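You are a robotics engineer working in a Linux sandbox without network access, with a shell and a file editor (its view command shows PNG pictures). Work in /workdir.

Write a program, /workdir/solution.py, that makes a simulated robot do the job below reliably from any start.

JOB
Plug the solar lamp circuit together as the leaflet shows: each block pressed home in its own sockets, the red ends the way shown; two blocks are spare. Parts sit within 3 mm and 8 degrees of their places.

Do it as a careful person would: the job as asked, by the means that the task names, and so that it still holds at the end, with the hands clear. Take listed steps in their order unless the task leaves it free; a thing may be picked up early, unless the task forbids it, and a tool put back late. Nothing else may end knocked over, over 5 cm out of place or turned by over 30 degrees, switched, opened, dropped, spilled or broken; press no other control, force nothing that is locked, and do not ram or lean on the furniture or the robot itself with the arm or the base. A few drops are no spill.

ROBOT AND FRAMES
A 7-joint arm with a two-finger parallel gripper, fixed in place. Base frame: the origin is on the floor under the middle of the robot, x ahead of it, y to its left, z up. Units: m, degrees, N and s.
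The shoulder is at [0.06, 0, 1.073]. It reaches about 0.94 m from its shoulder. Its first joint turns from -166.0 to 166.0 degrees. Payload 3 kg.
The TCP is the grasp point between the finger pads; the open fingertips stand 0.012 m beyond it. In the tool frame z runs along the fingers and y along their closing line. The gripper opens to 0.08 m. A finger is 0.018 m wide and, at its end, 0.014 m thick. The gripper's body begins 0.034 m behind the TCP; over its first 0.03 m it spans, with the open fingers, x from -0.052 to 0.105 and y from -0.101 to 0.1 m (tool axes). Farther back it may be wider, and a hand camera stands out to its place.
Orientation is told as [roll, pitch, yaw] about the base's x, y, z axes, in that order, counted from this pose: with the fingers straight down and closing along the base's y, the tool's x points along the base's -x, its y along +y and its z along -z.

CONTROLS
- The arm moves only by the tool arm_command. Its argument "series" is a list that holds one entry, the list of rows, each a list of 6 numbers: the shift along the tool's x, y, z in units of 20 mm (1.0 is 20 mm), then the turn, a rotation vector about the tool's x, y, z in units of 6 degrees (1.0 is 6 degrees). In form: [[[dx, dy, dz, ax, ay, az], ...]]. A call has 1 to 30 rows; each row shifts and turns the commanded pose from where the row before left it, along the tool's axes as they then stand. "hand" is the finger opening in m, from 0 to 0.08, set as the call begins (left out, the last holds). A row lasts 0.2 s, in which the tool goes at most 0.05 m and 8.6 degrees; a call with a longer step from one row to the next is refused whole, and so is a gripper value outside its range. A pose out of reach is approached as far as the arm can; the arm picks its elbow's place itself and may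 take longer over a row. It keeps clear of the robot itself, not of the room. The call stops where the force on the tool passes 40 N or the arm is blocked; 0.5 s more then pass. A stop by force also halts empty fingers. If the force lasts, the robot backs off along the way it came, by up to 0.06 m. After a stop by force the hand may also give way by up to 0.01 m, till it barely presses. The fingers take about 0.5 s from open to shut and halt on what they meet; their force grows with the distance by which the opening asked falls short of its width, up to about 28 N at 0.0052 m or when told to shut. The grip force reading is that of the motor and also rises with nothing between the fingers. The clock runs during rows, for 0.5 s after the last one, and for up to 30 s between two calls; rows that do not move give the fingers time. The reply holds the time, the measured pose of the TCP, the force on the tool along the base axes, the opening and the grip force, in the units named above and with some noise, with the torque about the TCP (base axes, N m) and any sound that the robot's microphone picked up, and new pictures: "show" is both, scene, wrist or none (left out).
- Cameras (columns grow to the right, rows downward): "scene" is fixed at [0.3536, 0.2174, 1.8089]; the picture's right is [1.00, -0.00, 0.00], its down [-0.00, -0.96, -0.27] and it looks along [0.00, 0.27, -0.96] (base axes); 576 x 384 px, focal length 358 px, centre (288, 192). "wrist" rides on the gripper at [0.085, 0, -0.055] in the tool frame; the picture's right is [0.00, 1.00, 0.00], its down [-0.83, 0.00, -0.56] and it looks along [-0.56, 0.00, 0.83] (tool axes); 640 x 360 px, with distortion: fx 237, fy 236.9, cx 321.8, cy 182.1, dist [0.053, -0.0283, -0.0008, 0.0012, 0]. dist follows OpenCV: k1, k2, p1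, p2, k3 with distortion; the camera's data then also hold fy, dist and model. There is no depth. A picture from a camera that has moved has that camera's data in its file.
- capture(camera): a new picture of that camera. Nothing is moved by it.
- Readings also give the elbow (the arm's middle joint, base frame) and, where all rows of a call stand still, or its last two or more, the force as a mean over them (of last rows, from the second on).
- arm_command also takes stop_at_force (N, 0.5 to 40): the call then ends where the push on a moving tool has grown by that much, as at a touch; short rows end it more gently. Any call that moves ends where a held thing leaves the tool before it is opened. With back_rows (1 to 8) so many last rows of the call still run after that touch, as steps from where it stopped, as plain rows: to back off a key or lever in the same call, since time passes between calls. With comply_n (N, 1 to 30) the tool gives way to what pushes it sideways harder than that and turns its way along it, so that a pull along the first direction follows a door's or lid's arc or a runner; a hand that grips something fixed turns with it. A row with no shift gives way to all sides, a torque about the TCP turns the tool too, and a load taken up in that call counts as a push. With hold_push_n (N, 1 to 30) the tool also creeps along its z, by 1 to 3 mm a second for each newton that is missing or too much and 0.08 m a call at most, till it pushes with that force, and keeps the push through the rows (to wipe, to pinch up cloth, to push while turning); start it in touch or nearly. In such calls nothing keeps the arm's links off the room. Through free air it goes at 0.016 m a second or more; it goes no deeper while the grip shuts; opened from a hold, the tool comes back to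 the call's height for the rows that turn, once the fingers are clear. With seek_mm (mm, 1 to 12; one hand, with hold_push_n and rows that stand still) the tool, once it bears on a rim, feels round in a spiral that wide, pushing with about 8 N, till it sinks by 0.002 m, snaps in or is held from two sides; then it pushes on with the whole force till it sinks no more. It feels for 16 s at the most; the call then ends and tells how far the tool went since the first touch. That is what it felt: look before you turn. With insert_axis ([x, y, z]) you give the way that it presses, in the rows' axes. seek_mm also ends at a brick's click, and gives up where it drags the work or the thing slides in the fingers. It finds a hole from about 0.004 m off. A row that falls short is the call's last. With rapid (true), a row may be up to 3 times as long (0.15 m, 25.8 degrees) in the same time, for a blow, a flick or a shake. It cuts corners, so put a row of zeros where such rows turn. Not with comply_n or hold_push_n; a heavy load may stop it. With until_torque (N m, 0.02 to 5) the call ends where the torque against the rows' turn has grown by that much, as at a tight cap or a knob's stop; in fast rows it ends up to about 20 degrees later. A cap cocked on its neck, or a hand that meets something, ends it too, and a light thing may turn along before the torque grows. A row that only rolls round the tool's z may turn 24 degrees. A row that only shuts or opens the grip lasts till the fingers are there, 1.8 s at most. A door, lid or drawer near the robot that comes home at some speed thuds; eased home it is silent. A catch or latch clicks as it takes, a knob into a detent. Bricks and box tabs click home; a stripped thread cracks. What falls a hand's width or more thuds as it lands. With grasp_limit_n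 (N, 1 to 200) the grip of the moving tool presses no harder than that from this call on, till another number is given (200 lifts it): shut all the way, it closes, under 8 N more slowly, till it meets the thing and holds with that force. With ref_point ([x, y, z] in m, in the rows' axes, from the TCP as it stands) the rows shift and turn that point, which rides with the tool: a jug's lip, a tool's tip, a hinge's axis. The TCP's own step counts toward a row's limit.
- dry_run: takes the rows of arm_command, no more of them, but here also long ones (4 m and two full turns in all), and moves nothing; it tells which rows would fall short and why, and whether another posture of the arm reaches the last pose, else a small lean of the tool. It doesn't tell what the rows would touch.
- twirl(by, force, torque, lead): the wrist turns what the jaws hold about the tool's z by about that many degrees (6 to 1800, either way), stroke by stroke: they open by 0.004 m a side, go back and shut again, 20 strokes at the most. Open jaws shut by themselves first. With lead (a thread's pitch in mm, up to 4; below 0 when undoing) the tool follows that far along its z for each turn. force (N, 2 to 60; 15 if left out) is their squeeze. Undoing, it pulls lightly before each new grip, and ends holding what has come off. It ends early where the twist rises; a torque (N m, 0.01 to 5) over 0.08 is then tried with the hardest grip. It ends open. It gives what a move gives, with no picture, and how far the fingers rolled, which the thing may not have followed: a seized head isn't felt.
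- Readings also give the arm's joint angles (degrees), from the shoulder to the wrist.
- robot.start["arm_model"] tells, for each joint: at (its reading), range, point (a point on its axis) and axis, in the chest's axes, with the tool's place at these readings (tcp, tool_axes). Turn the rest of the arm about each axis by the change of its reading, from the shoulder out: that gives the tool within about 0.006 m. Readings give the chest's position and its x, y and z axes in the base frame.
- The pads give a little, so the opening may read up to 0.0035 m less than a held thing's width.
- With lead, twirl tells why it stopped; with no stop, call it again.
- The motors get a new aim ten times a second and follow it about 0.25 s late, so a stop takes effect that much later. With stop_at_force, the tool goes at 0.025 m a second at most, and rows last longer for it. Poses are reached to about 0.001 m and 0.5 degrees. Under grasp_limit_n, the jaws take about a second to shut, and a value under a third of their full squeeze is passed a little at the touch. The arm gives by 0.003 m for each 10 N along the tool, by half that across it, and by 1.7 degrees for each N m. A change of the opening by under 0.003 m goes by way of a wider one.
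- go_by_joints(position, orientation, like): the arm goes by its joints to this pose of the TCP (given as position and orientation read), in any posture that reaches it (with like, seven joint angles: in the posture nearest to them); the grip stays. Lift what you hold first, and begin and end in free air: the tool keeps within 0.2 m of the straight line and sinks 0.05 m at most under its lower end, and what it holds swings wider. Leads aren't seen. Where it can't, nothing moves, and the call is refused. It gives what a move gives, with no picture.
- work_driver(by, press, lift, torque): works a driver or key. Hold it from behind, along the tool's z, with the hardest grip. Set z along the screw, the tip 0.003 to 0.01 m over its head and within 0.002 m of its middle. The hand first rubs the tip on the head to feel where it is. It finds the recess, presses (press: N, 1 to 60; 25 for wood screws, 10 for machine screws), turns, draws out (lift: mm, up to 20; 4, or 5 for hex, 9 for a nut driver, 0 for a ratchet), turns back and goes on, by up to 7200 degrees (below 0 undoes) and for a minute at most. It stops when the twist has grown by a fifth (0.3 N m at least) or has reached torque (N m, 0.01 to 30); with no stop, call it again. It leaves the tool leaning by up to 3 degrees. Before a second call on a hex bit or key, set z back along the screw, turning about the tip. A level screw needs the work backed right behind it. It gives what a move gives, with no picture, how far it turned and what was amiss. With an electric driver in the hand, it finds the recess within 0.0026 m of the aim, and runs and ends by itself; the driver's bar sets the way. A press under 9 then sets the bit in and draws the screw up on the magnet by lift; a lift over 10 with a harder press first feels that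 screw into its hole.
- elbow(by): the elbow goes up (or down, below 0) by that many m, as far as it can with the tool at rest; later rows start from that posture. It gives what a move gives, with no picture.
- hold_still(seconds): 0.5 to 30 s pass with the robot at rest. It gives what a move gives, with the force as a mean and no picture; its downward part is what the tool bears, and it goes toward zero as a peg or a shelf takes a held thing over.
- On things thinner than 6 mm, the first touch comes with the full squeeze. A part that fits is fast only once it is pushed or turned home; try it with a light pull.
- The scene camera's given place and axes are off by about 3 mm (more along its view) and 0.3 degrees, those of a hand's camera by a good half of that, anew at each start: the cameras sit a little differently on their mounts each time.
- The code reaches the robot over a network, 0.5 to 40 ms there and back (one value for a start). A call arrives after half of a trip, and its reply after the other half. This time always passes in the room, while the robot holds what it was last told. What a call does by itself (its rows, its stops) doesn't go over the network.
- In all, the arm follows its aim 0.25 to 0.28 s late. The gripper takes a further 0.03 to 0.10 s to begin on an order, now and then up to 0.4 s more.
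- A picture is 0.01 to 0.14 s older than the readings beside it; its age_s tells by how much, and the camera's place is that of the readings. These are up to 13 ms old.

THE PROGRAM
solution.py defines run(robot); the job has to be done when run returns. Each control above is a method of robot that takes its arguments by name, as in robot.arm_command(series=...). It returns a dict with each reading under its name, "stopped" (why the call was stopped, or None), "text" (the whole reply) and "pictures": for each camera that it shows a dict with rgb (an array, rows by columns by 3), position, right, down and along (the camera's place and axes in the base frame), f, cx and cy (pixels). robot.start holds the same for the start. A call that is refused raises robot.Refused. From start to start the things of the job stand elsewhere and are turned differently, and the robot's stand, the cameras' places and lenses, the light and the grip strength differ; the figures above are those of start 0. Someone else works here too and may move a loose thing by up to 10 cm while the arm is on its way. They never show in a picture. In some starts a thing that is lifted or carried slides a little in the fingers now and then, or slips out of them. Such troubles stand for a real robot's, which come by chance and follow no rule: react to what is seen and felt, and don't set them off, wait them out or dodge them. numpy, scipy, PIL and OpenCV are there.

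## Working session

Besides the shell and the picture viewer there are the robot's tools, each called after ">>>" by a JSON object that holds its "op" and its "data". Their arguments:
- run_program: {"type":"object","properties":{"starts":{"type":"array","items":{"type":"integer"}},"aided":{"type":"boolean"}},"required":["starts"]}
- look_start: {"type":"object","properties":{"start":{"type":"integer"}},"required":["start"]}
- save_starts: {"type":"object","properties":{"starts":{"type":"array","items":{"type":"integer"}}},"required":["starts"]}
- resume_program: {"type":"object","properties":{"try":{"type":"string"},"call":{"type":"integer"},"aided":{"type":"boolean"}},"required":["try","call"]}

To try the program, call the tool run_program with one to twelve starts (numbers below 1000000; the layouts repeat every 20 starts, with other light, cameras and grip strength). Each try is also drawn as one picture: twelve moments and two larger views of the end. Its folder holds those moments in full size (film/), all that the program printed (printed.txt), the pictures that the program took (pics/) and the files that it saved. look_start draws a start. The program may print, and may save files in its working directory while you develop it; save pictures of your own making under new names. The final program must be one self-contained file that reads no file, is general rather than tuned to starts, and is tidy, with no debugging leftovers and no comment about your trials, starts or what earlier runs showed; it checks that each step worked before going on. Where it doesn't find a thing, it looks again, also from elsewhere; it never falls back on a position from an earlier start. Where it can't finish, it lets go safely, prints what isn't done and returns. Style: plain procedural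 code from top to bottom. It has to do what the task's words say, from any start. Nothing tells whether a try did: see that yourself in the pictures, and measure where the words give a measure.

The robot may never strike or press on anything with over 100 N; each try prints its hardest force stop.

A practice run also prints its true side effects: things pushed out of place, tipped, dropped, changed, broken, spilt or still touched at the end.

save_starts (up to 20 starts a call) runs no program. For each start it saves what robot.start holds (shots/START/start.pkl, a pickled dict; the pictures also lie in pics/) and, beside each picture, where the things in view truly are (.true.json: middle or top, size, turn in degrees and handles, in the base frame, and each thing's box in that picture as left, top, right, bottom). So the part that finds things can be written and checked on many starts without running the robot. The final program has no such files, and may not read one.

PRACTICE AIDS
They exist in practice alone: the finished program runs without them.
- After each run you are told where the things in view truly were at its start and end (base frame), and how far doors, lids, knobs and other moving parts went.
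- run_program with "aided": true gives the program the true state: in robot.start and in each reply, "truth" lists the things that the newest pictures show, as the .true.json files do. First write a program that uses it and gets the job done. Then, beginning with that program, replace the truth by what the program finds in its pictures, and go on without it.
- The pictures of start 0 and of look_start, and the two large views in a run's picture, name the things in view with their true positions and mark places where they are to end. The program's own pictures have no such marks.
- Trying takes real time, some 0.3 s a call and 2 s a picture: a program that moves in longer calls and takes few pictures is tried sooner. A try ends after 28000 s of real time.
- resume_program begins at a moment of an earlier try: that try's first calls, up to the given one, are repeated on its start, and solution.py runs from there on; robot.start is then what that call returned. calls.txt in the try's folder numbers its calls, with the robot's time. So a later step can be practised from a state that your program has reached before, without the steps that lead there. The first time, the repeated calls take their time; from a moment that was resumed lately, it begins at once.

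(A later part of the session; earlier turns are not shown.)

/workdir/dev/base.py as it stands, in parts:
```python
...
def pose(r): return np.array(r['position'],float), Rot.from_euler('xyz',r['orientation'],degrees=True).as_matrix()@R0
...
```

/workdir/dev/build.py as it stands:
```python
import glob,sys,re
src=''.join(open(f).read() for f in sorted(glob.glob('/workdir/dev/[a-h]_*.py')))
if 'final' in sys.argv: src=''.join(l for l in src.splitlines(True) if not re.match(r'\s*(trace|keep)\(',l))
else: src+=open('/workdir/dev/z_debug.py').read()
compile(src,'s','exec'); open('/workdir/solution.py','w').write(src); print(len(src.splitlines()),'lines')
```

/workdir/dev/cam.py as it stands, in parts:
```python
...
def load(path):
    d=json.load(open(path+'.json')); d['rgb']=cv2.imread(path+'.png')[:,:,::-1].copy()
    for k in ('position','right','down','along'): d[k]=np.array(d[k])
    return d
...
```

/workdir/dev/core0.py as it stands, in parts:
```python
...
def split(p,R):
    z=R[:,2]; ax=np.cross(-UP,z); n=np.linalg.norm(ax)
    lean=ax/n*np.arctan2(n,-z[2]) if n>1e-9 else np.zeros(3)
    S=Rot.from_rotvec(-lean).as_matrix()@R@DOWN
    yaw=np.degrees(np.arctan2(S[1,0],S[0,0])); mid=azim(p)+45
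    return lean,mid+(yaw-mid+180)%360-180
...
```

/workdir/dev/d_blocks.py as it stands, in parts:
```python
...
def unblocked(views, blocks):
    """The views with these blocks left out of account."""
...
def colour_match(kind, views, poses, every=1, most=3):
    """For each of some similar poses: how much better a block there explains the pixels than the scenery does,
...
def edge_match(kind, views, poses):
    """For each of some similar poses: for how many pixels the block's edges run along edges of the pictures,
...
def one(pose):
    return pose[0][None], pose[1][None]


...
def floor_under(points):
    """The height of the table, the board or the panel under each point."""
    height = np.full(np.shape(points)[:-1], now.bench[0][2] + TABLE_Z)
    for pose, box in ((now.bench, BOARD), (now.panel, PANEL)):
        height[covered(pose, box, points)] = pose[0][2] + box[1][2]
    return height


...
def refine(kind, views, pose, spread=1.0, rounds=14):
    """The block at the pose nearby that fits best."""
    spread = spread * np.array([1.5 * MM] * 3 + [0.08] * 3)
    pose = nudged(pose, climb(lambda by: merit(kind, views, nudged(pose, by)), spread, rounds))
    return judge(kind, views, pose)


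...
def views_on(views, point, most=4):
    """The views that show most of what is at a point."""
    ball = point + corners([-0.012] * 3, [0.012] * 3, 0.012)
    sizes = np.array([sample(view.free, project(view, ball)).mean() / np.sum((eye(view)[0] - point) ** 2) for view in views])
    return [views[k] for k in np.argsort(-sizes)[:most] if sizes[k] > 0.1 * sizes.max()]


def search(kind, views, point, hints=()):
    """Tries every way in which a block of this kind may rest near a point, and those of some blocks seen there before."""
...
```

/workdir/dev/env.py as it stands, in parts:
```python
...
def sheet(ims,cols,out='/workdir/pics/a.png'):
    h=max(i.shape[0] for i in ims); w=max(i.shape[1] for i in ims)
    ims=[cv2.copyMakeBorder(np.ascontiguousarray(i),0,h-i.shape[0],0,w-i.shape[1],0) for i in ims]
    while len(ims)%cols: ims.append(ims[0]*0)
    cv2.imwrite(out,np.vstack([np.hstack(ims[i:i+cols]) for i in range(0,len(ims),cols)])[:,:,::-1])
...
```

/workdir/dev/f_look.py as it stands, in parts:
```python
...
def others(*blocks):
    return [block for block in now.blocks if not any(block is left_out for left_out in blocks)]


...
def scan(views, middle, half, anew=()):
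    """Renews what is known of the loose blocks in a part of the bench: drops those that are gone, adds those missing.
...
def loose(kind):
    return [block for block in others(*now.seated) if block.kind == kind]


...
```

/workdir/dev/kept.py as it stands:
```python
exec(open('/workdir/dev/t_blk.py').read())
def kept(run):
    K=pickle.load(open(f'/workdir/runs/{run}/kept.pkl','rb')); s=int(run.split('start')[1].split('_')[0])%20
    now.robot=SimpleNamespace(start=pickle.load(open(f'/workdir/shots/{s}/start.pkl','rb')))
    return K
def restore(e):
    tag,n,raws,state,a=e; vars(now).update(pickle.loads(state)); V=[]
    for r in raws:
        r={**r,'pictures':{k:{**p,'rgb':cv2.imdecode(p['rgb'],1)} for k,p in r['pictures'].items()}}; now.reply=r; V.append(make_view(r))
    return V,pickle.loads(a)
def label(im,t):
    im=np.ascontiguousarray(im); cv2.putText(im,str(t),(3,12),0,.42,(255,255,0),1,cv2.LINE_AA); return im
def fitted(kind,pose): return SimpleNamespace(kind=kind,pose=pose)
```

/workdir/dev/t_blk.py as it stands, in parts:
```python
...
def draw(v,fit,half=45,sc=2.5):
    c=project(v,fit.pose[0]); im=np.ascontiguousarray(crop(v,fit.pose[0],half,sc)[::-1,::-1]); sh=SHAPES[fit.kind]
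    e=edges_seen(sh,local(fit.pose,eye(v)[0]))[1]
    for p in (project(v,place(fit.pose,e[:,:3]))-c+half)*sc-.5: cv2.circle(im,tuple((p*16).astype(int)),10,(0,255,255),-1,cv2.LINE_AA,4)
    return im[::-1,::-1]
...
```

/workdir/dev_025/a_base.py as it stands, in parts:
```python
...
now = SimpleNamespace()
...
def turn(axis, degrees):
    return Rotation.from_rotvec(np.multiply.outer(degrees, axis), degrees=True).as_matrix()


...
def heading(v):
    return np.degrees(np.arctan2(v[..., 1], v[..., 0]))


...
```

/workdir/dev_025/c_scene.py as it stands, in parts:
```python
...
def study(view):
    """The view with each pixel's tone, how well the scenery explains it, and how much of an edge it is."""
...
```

View /workdir/pics/a.png

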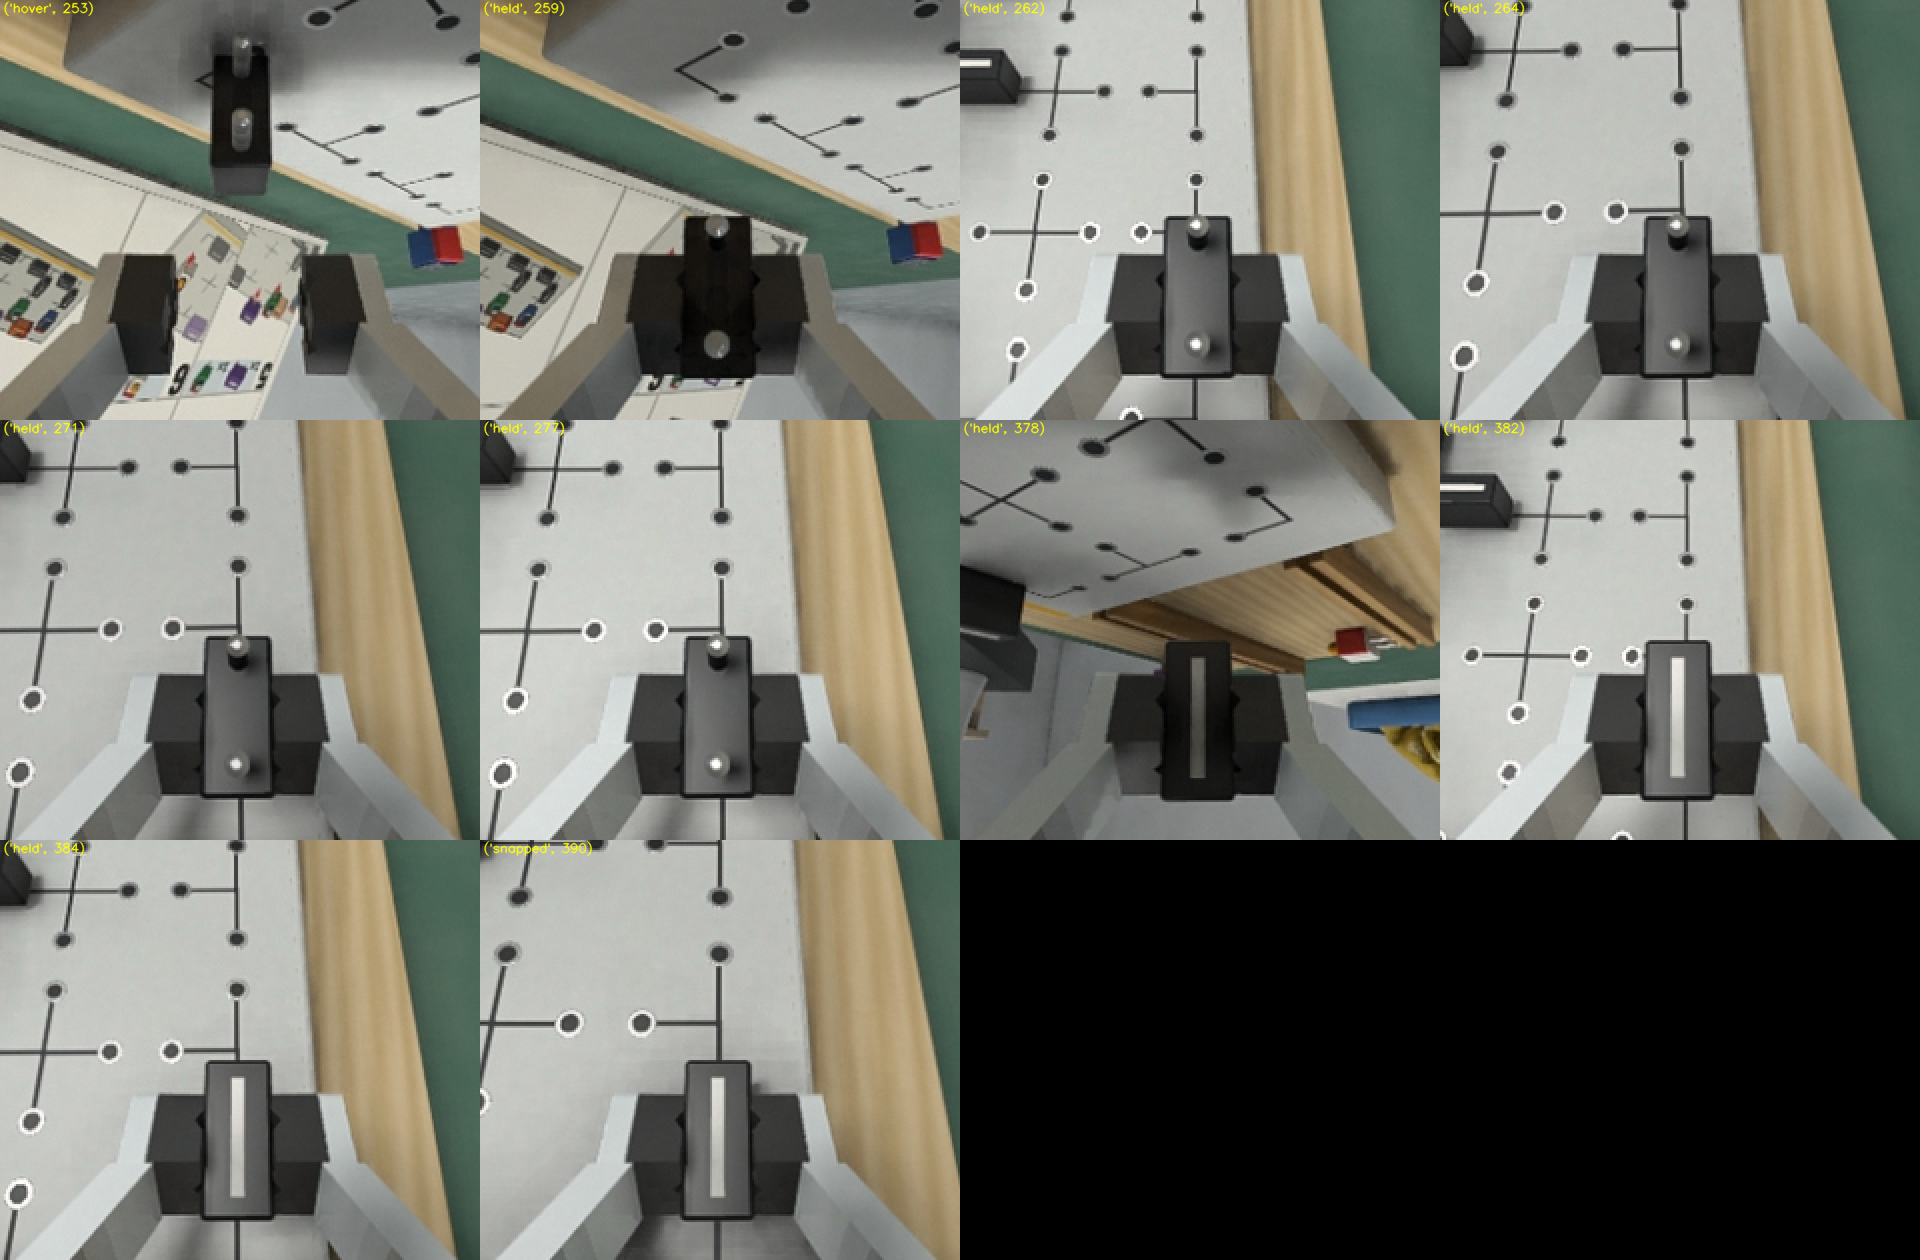

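```bash
cd /workdir; python3 dev/build.py; cat dev/t_blk.py | head -40; python3 - <<'E'
exec(open('/workdir/dev/kept.py').read())
K=kept('026_start39')
for e in K:
    if e[0]=='inspect' and 200<=e[1]<=380:
        V,(kind,point)=restore(e); V=[study(v) for v in V]
        old=[b for b in loose(kind) if np.linalg.norm(b.pose[0]-point)<0.012]
        scan(V,point,(0.13,0.13),old)
        b=min(loose(kind),key=lambda b:np.linalg.norm(b.pose[0]-point))
        W=unblocked(views_on(V,b.pose[0]),others(b))
        f=refine(kind,W,b.pose); g=refine(kind,W,(b.pose[0],b.pose[1]@turn(X,180)))
        print(e[1],kind,'hint',[round(heading(o.pose[1][:,2])) for o in old],'best',round(heading(f.pose[1][:,2])),round(f.merit),round(f.mark,1),'rev',round(heading(g.pose[1][:,2])),round(g.merit),round(g.mark,1),round(f.pixels))
    if e[0]=='hover' and 200<=e[1]<=380:
        (v,),(kind,p0,p1)=restore(e); v=study(v)
        b=min(loose(kind),key=lambda b:np.linalg.norm(b.pose[0]-p0[0]))
        W=unblocked([v],others(b)); s=np.array([1,1,0,0,0,.5])
        f=refine(kind,W,p0,s,8); g=refine(kind,W,(p0[0],p0[1]@turn(X,180)),s,8)
        print('   hover',e[1],round(f.merit),round(f.mark,1),'rev',round(g.merit),round(g.mark,1),round(f.pixels))
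E
```

```text
1799 lines
import os; os.environ['OMP_NUM_THREADS']=os.environ['OPENBLAS_NUM_THREADS']='1'
exec(open('/workdir/dev/env.py').read())
cv2.setNumThreads(1)
def draw(v,fit,half=45,sc=2.5):
    c=project(v,fit.pose[0]); im=np.ascontiguousarray(crop(v,fit.pose[0],half,sc)[::-1,::-1]); sh=SHAPES[fit.kind]
    e=edges_seen(sh,local(fit.pose,eye(v)[0]))[1]
    for p in (project(v,place(fit.pose,e[:,:3]))-c+half)*sc-.5: cv2.circle(im,tuple((p*16).astype(int)),10,(0,255,255),-1,cv2.LINE_AA,4)
    return im[::-1,::-1]
def errs(b,f):
    tips=place(f.pose,SHAPES[f.kind].tips); tilt=np.degrees(np.arccos(np.clip(f.pose[1][2,2],-1,1)))
    if b['tilt']<2:
        T=upright(b); d=local(T,f.pose[0])*1000; R=f.pose[1]
        if not SHAPES[f.kind].polar and R[:,0]@T[1][:,0]<0: R=R@turn(Z,180)
        return d,Rotation.from_matrix(T[1].T@R).as_rotvec(degrees=True)
    return ((tips.min(0)+tips.max(0))/2-b['at'])*1000,np.array([tilt-b['tilt'],0,0])
def job(r):
    V,B=load(r); E=[]; ims=[]
    for b in B:
        W=unblocked([study(v) for v in V if same(v,b)],[])
        if not W: continue
        s=sightings(W,b['at']+[.002,.001,0],(.02,.02),[b['kind']])
        if not s: print(r,b['kind'],'no sighting'); continue
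        s=min(s,key=lambda e:np.linalg.norm(e[2]-b['at']))
        f=search(b['kind'],W,s[2])
        if f is None: print(r,b['kind'],'none'); ims+=[crop(v,b['at'],40,2.5) for v in W]; continue
        d,a=errs(b,f)
        if b['tilt']<2: E.append([list(KINDS).index(b['kind']),*d,*a,f.mark,s[0],np.linalg.norm((s[2]-f.pose[0])[:2])*1000])
        bad=np.abs(d).max()>(1.7 if b['tilt']<2 else 4) or np.abs(a).max()>4.5
        if bad: print(r,b['kind'],b['tilt'],d.round(1),a.round(1),round(f.mark,2),round(s[0],2)); ims+=[draw(v,f,40,2.5) for v in W]
    return E,ims
if __name__=='__main__' and sys.argv[0].endswith('t_blk.py'):
  import multiprocessing as mp
  R=mp.Pool(2).map(job,[r for r in runs() if r.split('start')[1] in sys.argv[1].split(',') or sys.argv[1]=='all'],1)
  E=np.array([e for r in R for e in r[0]]); ims=[e for r in R for e in r[1]]
  for k,n in enumerate(KINDS): e=E[E[:,0]==k,1:]; print(f'{n:15s}',np.median(e[:,:7],0).round(1),e[:,:6].std(0).round(1),e[:,6:8].min(0).round(2),e[:,8].max().round(1))
  if ims: sheet(ims[:45],9)
sighted link 2.326 [0.09  0.041 0.017] (np.float64(6.25), 7047)
204 link hint [118] best 119 6984 6.2 rev -61 4587 4.1 5231
   hover 207 -3571 -1.4 rev -3931 -2.0 1280
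sighted link 2.112 [0.09  0.042 0.017] (np.float64(5.71), 5879)
sighted link 1.295 [ 0.178  0.126 -0.023] (np.float64(3.79), 1433)
215 link hint [119] best 119 5876 5.7 rev -59 4195 3.6 4959
   hover 217 -3425 -1.8 rev -3802 -2.0 1279
sighted link 2.007 [0.09  0.042 0.026] (np.float64(7.16), 8531)
sighted link 0.942 [ 0.174  0.13  -0.023] (np.float64(3.54), 1081)
224 link hint [119] best 119 8480 7.1 rev -62 6905 5.3 5283
   hover 227 7339 8.1 rev 4108 4.3 3522
sighted link 2.231 [0.085 0.05  0.026] (np.float64(5.91), 5789)
sighted link 0.584 [ 0.177  0.13  -0.023] (np.float64(4.44), 510)
250 link hint [99] best 92 5796 5.9 rev -88 5786 4.5 5882
   hover 253 5418 6.2 rev 5025 6.7 2183
sighted link 2.243 [0.09  0.04  0.017] (np.float64(5.51), 7780)
sighted link 0.925 [ 0.174  0.128 -0.023] (np.float64(4.35), 1530)
300 link hint [-37] best 142 7777 5.5 rev -40 5861 3.6 5003
   hover 304 -3710 -0.8 rev -3828 -1.4 1290
sighted link 2.3 [0.09  0.04  0.017] (np.float64(6.24), 8457)
sighted link 1.234 [ 0.178  0.128 -0.023] (np.float64(2.85), 896)
312 link hint [142] best 145 8459 6.2 rev -35 7664 4.6 5356
   hover 314 -3649 0.2 rev -3990 -1.8 1259
sighted link 2.614 [0.09  0.04  0.017] (np.float64(5.99), 9369)
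sighted link 0.953 [ 0.174  0.128 -0.023] (np.float64(3.27), 731)
sighted link 0.576 [ 0.218  0.128 -0.023] None
323 link hint [145] best 144 9360 6.0 rev -36 8307 4.3 5797
   hover 325 1974 2.0 rev 1893 1.9 2241
sighted link 2.4 [ 0.164 -0.014 -0.005] (np.float64(6.96), 13038)
346 link hint [82] best 91 13034 7.0 rev -88 9200 4.2 5249
   hover 348 4782 8.0 rev 4104 6.9 1560
sighted link 1.839 [0.059 0.05  0.017] (np.float64(6.24), 4460)
370 link hint [97] best 98 4455 6.3 rev -82 3392 4.5 4449
   hover 372 6430 10.9 rev 4309 6.8 2262
```

```bash
cd /workdir; python3 - <<'E'
exec(open('/workdir/dev/kept.py').read())
K=kept('026_start39'); ims=[]
for e in K:
    if e[0]=='inspect' and e[1] in(204,250,300,323):
        V,(kind,point)=restore(e); V=[study(v) for v in V]
        old=[b for b in loose(kind) if np.linalg.norm(b.pose[0]-point)<0.012]
        scan(V,point,(0.13,0.13),old)
        b=min(loose(kind),key=lambda b:np.linalg.norm(b.pose[0]-point))
        ims+=[label(draw(v,b,60,3),('ins',e[1])) for v in V]
    if e[0]=='hover' and e[1] in (207,253,304,325):
        (v,),(kind,p0,p1)=restore(e)
        ims.append(label(draw(v,fitted(kind,p1),60,3),('hover',e[1])))
sheet(ims,4)
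E
```

```text
sighted link 2.326 [0.09  0.041 0.017] (np.float64(6.25), 7047)
sighted link 2.231 [0.085 0.05  0.026] (np.float64(5.91), 5789)
sighted link 0.584 [ 0.177  0.13  -0.023] (np.float64(4.44), 510)
sighted link 2.243 [0.09  0.04  0.017] (np.float64(5.51), 7780)
sighted link 0.925 [ 0.174  0.128 -0.023] (np.float64(4.35), 1530)
sighted link 2.614 [0.09  0.04  0.017] (np.float64(5.99), 9369)
sighted link 0.953 [ 0.174  0.128 -0.023] (np.float64(3.27), 731)
sighted link 0.576 [ 0.218  0.128 -0.023] None
```

View /workdir/pics/a.png

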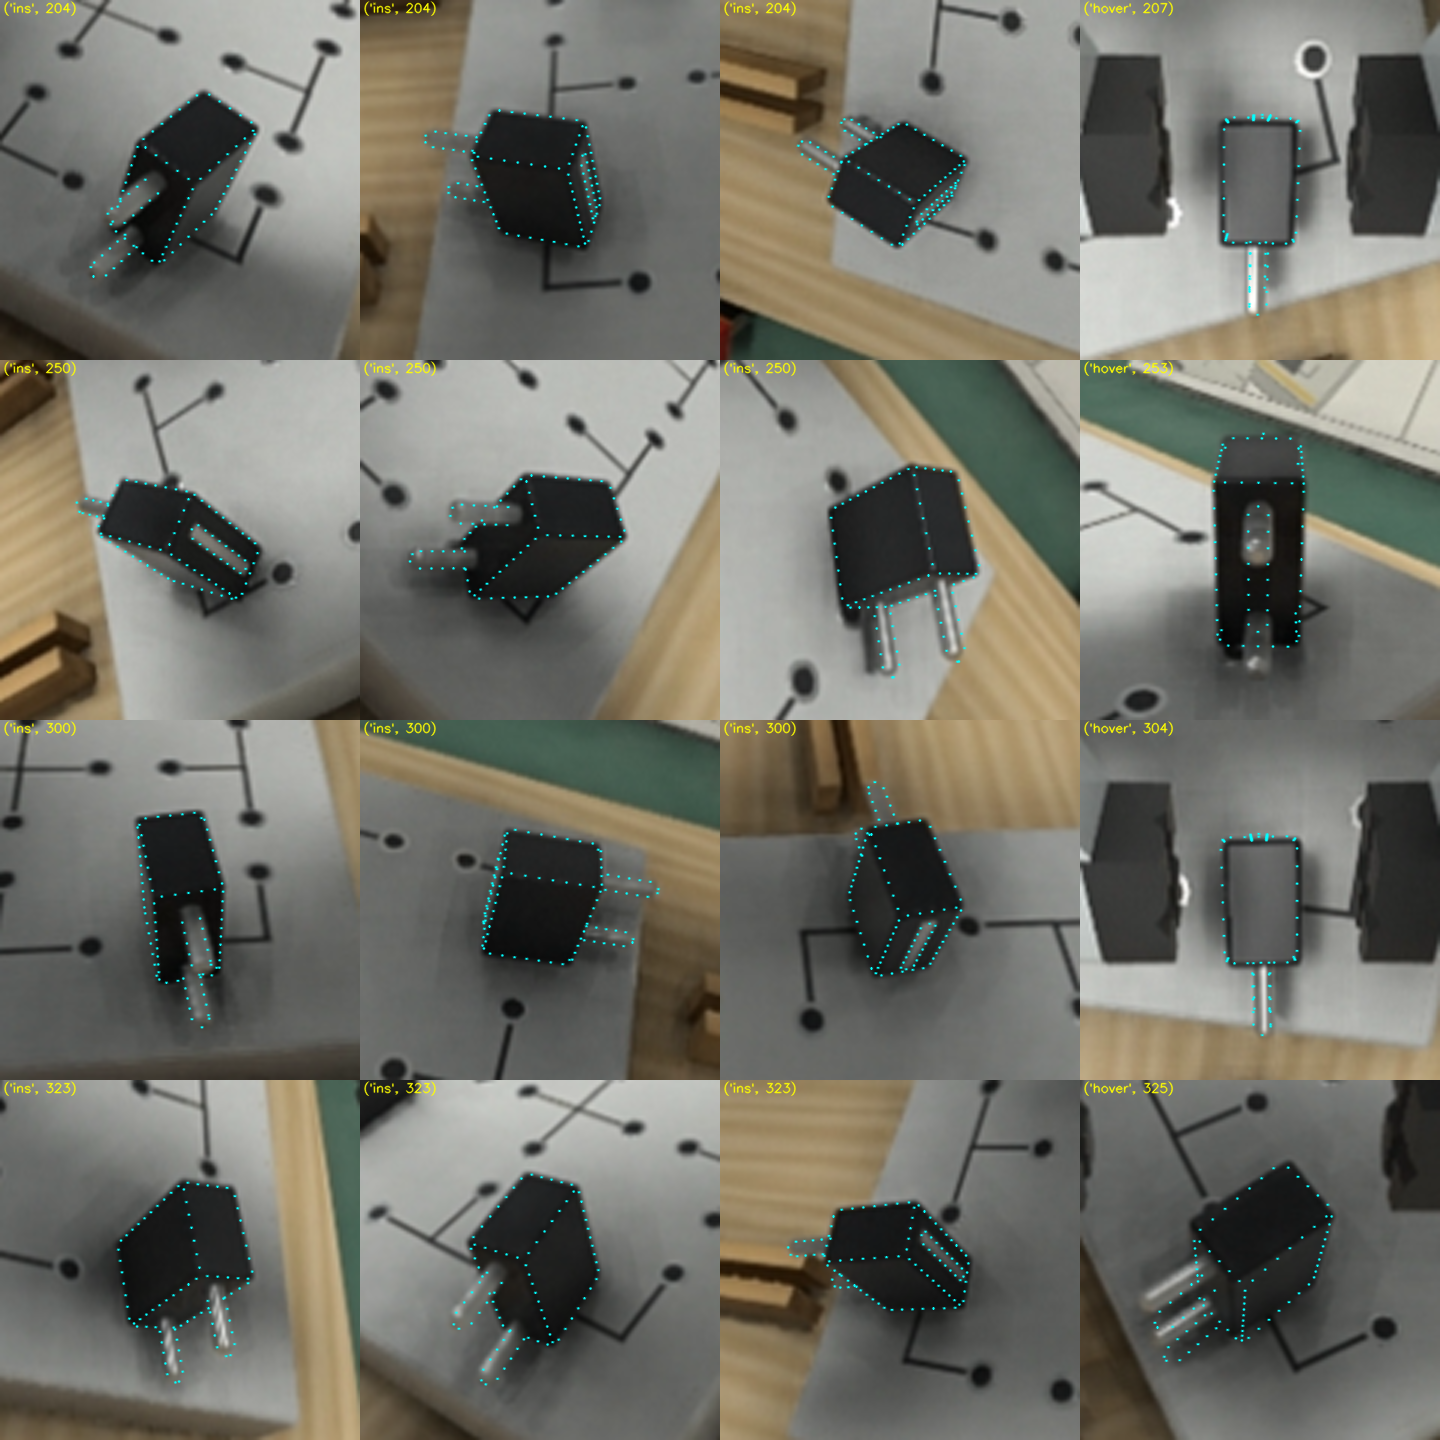

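```bash
cd /workdir; ls -la runs/02[56]*/kept.pkl runs/01[5-9]*/kept.pkl runs/020*/kept.pkl 2>/dev/null | awk '{print $5,$9}'; nproc; cat > dev/t_rev.py <<'E'
exec(open('/workdir/dev/kept.py').read())
import glob
trace=lambda *a:None
def parts(kind,W,pose):
    c,p=(float(v[0]) for v in colour_match(kind,W,one(pose))); o=edge_match(kind,W,one(pose))[0]
    return c,p,o,len(W)
def job(run):
    out=[]
    try: K=kept(run)
    except Exception as x: return out
    rng=np.random.default_rng(0)
    for e in K:
        if e[0]=='hover':
            (v,),(kind,p0,p1)=restore(e); v=study(v)
            b=min(loose(kind),key=lambda b:np.linalg.norm(b.pose[0]-p0[0]))
            W=unblocked([v],others(b)); s=np.array([1,1,0,0,0,.5])
            out.append(('hover',run,e[1],kind,parts(kind,W,p1)))
            for a in rng.uniform(0,360,2):
                q=(p0[0]+turn(Z,a)@X*rng.uniform(.035,.05),p0[1])
                out.append(('empty',run,e[1],kind,parts(kind,W,refine(kind,W,q,s,8).pose)))
        if e[0]=='inspect':
            V,(kind,point)=restore(e); V=[study(v) for v in V]
            old=[b for b in loose(kind) if np.linalg.norm(b.pose[0]-point)<0.012]
            if not old: continue
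            b=old[0]; W=unblocked(views_on(V,b.pose[0]),others(b))
            f=search(kind,W,b.pose[0],old)
            if not f or not f.shown: continue
            g=refine(kind,W,(f.pose[0],f.pose[1]@turn(X,180)))
            out.append(('rev',run,e[1],kind,parts(kind,W,f.pose),parts(kind,W,g.pose),f.merit,g.merit,f.pose[1][2,2],float(floor_under(f.pose[0])-now.panel[0][2])))
    return out
if __name__=='__main__':
    import multiprocessing as mp
    R=mp.Pool(2).map(job,[r.split('/')[-2] for r in sorted(glob.glob('/workdir/runs/02[56]*/kept.pkl'))],1)
    pickle.dump([x for r in R for x in r],open('/workdir/dev/rev.pkl','wb'))
E
time python3 dev/t_rev.py
```

```text
37782369 runs/018_start27/kept.pkl
38614840 runs/018_start28/kept.pkl
26386407 runs/020_start26/kept.pkl
37930940 runs/020_start30/kept.pkl
36036393 runs/025_start20/kept.pkl
38387143 runs/025_start35/kept.pkl
15694440 runs/026_start36/kept.pkl
15878089 runs/026_start37/kept.pkl
15691789 runs/026_start38/kept.pkl
20202390 runs/026_start39/kept.pkl
16362420 runs/026_start41/kept.pkl
17108473 runs/026_start45/kept.pkl
14500620 runs/026_start48/kept.pkl
13818302 runs/026_start49/kept.pkl
2
real	4m19.011s
user	8m5.573s
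sys	0m2.161s
```

```bash
cd /workdir; python3 - <<'E'
import pickle,numpy as np
R=pickle.load(open('dev/rev.pkl','rb'))
def ev(p): c,px,o,n=p; return c/(px+50),3*o/np.sqrt((px+50)*max(1,n))
for tag in('hover','empty'):
    A=np.array([(*ev(r[4]),r[4][1]) for r in R if r[0]==tag and r[4][1]>300])
    print(tag,len(A)); print(' colour',np.percentile(A[:,0],[0,1,5,50,95,99,100]).round(1)); print(' edge',np.percentile(A[:,1],[0,1,5,50,95,99,100]).round(1)); print(' sum',np.percentile(A[:,0]+A[:,1],[0,1,5,50,95,99,100]).round(1))
print('low hovers'); 
for r in R:
    if r[0]=='hover' and sum(ev(r[4]))<3: print(r[1:4],np.round(ev(r[4]),1),round(r[4][1]))
print('high empties')
for r in R:
    if r[0]=='empty' and r[4][1]>300 and (ev(r[4])[1]>1.3 or sum(ev(r[4]))>-1.5): print(r[1:4],np.round(ev(r[4]),1),round(r[4][1]))
print('rev')
V=[r for r in R if r[0]=='rev']
for r in V:
    dm=(r[6]-r[7])/r[4][1]; de=ev(r[4])[1]-ev(r[5])[1]
    if dm<0.3 or de<0.7: print(r[1:4],'dm',round(dm,2),'de',round(de,2),'up',round(r[8],1),'floor',round(r[9],3))
print(len(V))
E
```

```text
hover 162
 colour [-3.  -2.8  1.6  2.6  2.8  2.9  2.9]
 edge [0.8 1.1 2.  4.4 8.5 8.9 8.9]
 sum [-1.8 -0.7  4.1  7.  11.  11.4 11.7]
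empty 253
 colour [-4.9 -4.8 -4.8 -2.2  1.8  2.5  2.8]
 edge [-4.7 -4.4 -3.7 -1.8  0.5  2.9  6.9]
 sum [-9.6 -9.1 -7.9 -4.3  1.8  5.3  9.5]
low hovers
('026_start39', 207, 'link') [-2.8  1.4] 1280
('026_start39', 217, 'link') [-2.6  0.8] 1279
('026_start39', 304, 'link') [-2.8  2.7] 1289
('026_start39', 314, 'link') [-3.   2.8] 1258
('026_start39', 325, 'link') [0.8 1.1] 2224
('026_start41', 509, 'lamp') [1.2 1.2] 2269
high empties
('025_start20', 99, 'link') [ 1.4 -0.9] 1905
('025_start20', 129, 'link') [ 0.6 -1.9] 1566
('025_start20', 160, 'link') [ 1.9 -0.1] 1788
('025_start20', 245, 'solar') [ 1.5 -1.2] 818
('025_start20', 245, 'solar') [1.5 1.2] 790
('025_start35', 39, 'link') [ 1.  -0.5] 1898
('025_start35', 68, 'link') [2.6 6.9] 1889
('025_start35', 125, 'link') [ 1.1 -1.3] 1804
('025_start35', 292, 'solar') [2.6 2.7] 2193
('025_start35', 380, 'lamp') [ 0.5 -1.5] 2406
('025_start35', 408, 'resistor') [1.3 0.2] 2394
('026_start36', 428, 'capacitor') [ 0.8 -1. ] 2170
('026_start36', 458, 'lamp') [-0.2 -1.1] 742
('026_start37', 40, 'link') [ 1.8 -1.5] 1735
('026_start37', 97, 'link') [ 0.2 -0.5] 1532
('026_start37', 128, 'link') [1.9 0. ] 1754
('026_start37', 213, 'diode') [ 1.3 -1.4] 2184
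('026_start37', 271, 'solar') [2.8 1.1] 1245
('026_start37', 384, 'lamp') [ 0.8 -0.7] 1726
('026_start37', 412, 'lamp') [-0.  -0.9] 2695
('026_start38', 38, 'link') [ 2.  -0.2] 2456
('026_start38', 38, 'link') [ 0.5 -1.7] 2293
('026_start38', 93, 'link') [2.3 5.4] 1641
('026_start38', 204, 'link') [1.2 1.4] 2228
('026_start38', 228, 'link') [-1.3  0.2] 1060
('026_start38', 228, 'link') [-1.3  0.7] 1097
('026_start38', 255, 'link') [-1.5  0.1] 1193
('026_start38', 375, 'fuse') [-0.5 -0.5] 2251
('026_start39', 38, 'link') [-0.3 -0.9] 1463
('026_start39', 181, 'link') [2.3 3.1] 1977
('026_start39', 227, 'link') [0.9 0.4] 3213
('026_start39', 348, 'link') [ 0.4 -1.6] 1866
('026_start39', 498, 'capacitor') [0.4 0.4] 1847
('026_start39', 522, 'capacitor') [-0.3 -1.2] 3037
('026_start39', 607, 'resistor') [ 1.7 -0.7] 2245
('026_start41', 100, 'link') [1.8 0.6] 1758
('026_start41', 184, 'link') [ 1.9 -2.2] 1485
('026_start41', 270, 'diode') [ 1.4 -1.8] 2066
('026_start41', 326, 'diode') [ 0.6 -1.7] 2401
('026_start41', 355, 'solar') [ 1.9 -0.8] 1867
('026_start45', 94, 'link') [ 1.  -1.1] 1861
('026_start45', 291, 'diode') [2.4 1.2] 2173
('026_start45', 378, 'solar') [ 1.8 -0.6] 2138
('026_start48', 103, 'link') [ 0. -1.] 1657
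('026_start48', 103, 'link') [2.  0.2] 1539
('026_start48', 222, 'link') [ 0.8 -0.7] 2240
('026_start48', 274, 'link') [ 1.1 -0.6] 1593
('026_start48', 303, 'diode') [ 0.  -0.2] 1917
('026_start48', 404, 'capacitor') [ 1.2 -1.3] 2379
('026_start48', 459, 'resistor') [-0.7 -0.7] 1941
('026_start49', 39, 'link') [-0.  1.] 1900
('026_start49', 157, 'link') [1.6 0.5] 2059
('026_start49', 214, 'link') [ 1.3 -0.8] 714
('026_start49', 418, 'resistor') [ 1.4 -0.4] 2381
rev
('025_start20', 215, 'diode') dm 0.72 de 0.68 up 1.0 floor -0.022
('025_start20', 274, 'fuse') dm 0.67 de 0.48 up 1.0 floor -0.022
('025_start20', 333, 'lamp') dm 0.97 de 0.32 up 1.0 floor -0.022
('025_start35', 184, 'link') dm 0.63 de 0.52 up -1.0 floor -0.031
('025_start35', 289, 'solar') dm 0.79 de 0.53 up 1.0 floor -0.022
('025_start35', 320, 'fuse') dm 0.64 de 0.37 up 1.0 floor -0.022
('025_start35', 350, 'capacitor') dm 1.08 de 0.68 up 1.0 floor -0.022
('025_start35', 378, 'lamp') dm 0.96 de 0.39 up 1.0 floor -0.022
('025_start35', 406, 'resistor') dm 0.83 de 0.58 up 1.0 floor -0.022
('026_start36', 395, 'fuse') dm 0.67 de 0.36 up 1.0 floor -0.022
('026_start36', 425, 'capacitor') dm 1.07 de 0.42 up 1.0 floor -0.031
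('026_start37', 322, 'fuse') dm 0.7 de 0.51 up 1.0 floor -0.022
('026_start37', 440, 'lamp') dm 1.14 de 0.31 up 1.0 floor -0.022
('026_start38', 372, 'fuse') dm 0.6 de 0.29 up 1.0 floor -0.022
('026_start38', 430, 'lamp') dm 1.06 de 0.4 up 1.0 floor -0.031
('026_start38', 458, 'resistor') dm 0.86 de 0.51 up 1.0 floor -0.022
('026_start39', 250, 'link') dm 0.0 de 1.57 up 0.0 floor 0.0
('026_start39', 312, 'link') dm 0.15 de 1.63 up 0.0 floor 0.0
('026_start39', 323, 'link') dm 0.18 de 1.6 up -0.0 floor 0.0
('026_start39', 370, 'link') dm 0.24 de 1.59 up -0.0 floor 0.0
('026_start39', 463, 'fuse') dm 0.52 de 0.22 up 1.0 floor -0.022
('026_start39', 604, 'resistor') dm 0.84 de 0.46 up 1.0 floor -0.022
('026_start41', 322, 'diode') dm 0.88 de 0.29 up 1.0 floor -0.022
('026_start41', 380, 'fuse') dm 0.59 de 0.6 up 1.0 floor -0.022
('026_start41', 442, 'lamp') dm 1.02 de 0.45 up 1.0 floor -0.022
('026_start41', 506, 'lamp') dm 0.97 de 0.58 up 1.0 floor 0.0
('026_start45', 289, 'diode') dm 0.87 de 0.59 up 1.0 floor -0.022
('026_start45', 407, 'fuse') dm 0.69 de 0.02 up 1.0 floor -0.021
('026_start48', 243, 'link') dm 0.14 de 0.96 up 0.1 floor 0.0
('026_start48', 370, 'fuse') dm 0.54 de 0.05 up 1.0 floor -0.031
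('026_start48', 402, 'capacitor') dm 1.09 de 0.59 up 1.0 floor -0.022
('026_start48', 428, 'lamp') dm 0.97 de 0.27 up 1.0 floor -0.022
('026_start48', 456, 'resistor') dm 0.76 de 0.55 up 1.0 floor -0.022
('026_start49', 263, 'diode') dm 0.85 de 0.59 up 1.0 floor -0.022
('026_start49', 295, 'solar') dm 0.54 de 0.55 up 1.0 floor -0.031
('026_start49', 326, 'fuse') dm 0.76 de 0.65 up 1.0 floor -0.022
('026_start49', 356, 'capacitor') dm 1.05 de 0.5 up 1.0 floor -0.022
161
```

```bash
cd /workdir; grep -n "solar" runs/026_start48/log.txt | grep -v sighted | cut -c1-170; grep -h "short" runs/02[56]*/log.txt | awk '{print}' | python3 -c "
import sys,re,collections
c=collections.Counter()
for l in sys.stdin:
    z=float(re.findall(r'\[([^\]]*)\]',l)[1].split()[2]); sn='True' in l
    c[(l.split()[3],sn,round(z))]+=1
for k in sorted(c): print(k,c[k],end='; ')
"; grep "seated lamp" runs/026_start41/log.txt
```

```text
234:[330 665s] inspected solar 7.8 [-0.438 -0.085 -0.006] [-0.  0.  1.] -93.2
236:[333 676s] hover solar 7.3 1841 [-0.775  0.01   0.   ]
238:[337 683s] grip solar True 0 0.017 0.018 41.6 [-0.261 -0.23  -0.68 ]
239:[339 686s] held solar 77 [-0.3 -0.5  0.7] far 27 [-0.2 -0.5  9.9]
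240:[339 686s] deliver solar True [-0.09   0.029  0.011] [0. 0. 1.] 5.7
242:[341 690s] held solar 65 [-0.   0.1 -0.4] far 13 [  0.   -0.7 -13.7]
245:[343 694s] held solar 70 [-0.   0.1 -0.1] far 18 [ 0.5  0.1 -7.7]
248:[346 699s] short solar [ 1.3 -0.8 14.1] False  the force on the tool changed by
250:[347 703s] short solar [1.6 0.4 1.9] False  it sank and bears again, or is h
252:[348 704s] short solar [1.4 0.4 2. ] False  the force on the tool changed by
253:[348 704s] short solar [1.4 0.4 2. ] False  the force on the tool changed by
256:[350 708s] held solar 72 [ 0.   0.1 -0.1] far 13 [ 0.5  0.1 -7.9]
259:[353 714s] short solar [1.5 0.2 2.1] False : the force on the tool changed b
260:[353 714s] short solar [1.5 0.2 2.1] False : the force on the tool changed b
262:[354 716s] short solar [1.4 0.3 2.1] False  the force on the tool changed by
263:[354 716s] short solar [1.4 0.3 2.1] False  the force on the tool changed by
266:[356 719s] held solar 63 [0.2 0.4 0.1] far 26 [ 0.6  0.  -8. ]
269:[359 725s] short solar [0.7 0.2 0.6] True : the force on the tool changed b
270:[359 725s] short solar [0.7 0.2 0.6] True : the force on the tool changed b
274:[364 732s] seated solar 5.9 2256 3.9
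370:[484 972s] seated solar 6.4 5672 3.6
[464 963s] seated lamp 3.9 2376 3.5
[500 1034s] seated lamp 0.4 595 1.6
[527 1082s] seated lamp 3.5 2368 3.5
[533 1094s] seated lamp 4.9 10480 4.3Traceback (most recent call last):
  File "<string>", line 5, in <module>
    z=float(re.findall(r'\[([^\]]*)\]',l)[1].split()[2]); sn='True' in l
            ~~~~~~~~~~~~~~~~~~~~~~~~~~~~~^^^
IndexError: list index out of range
```

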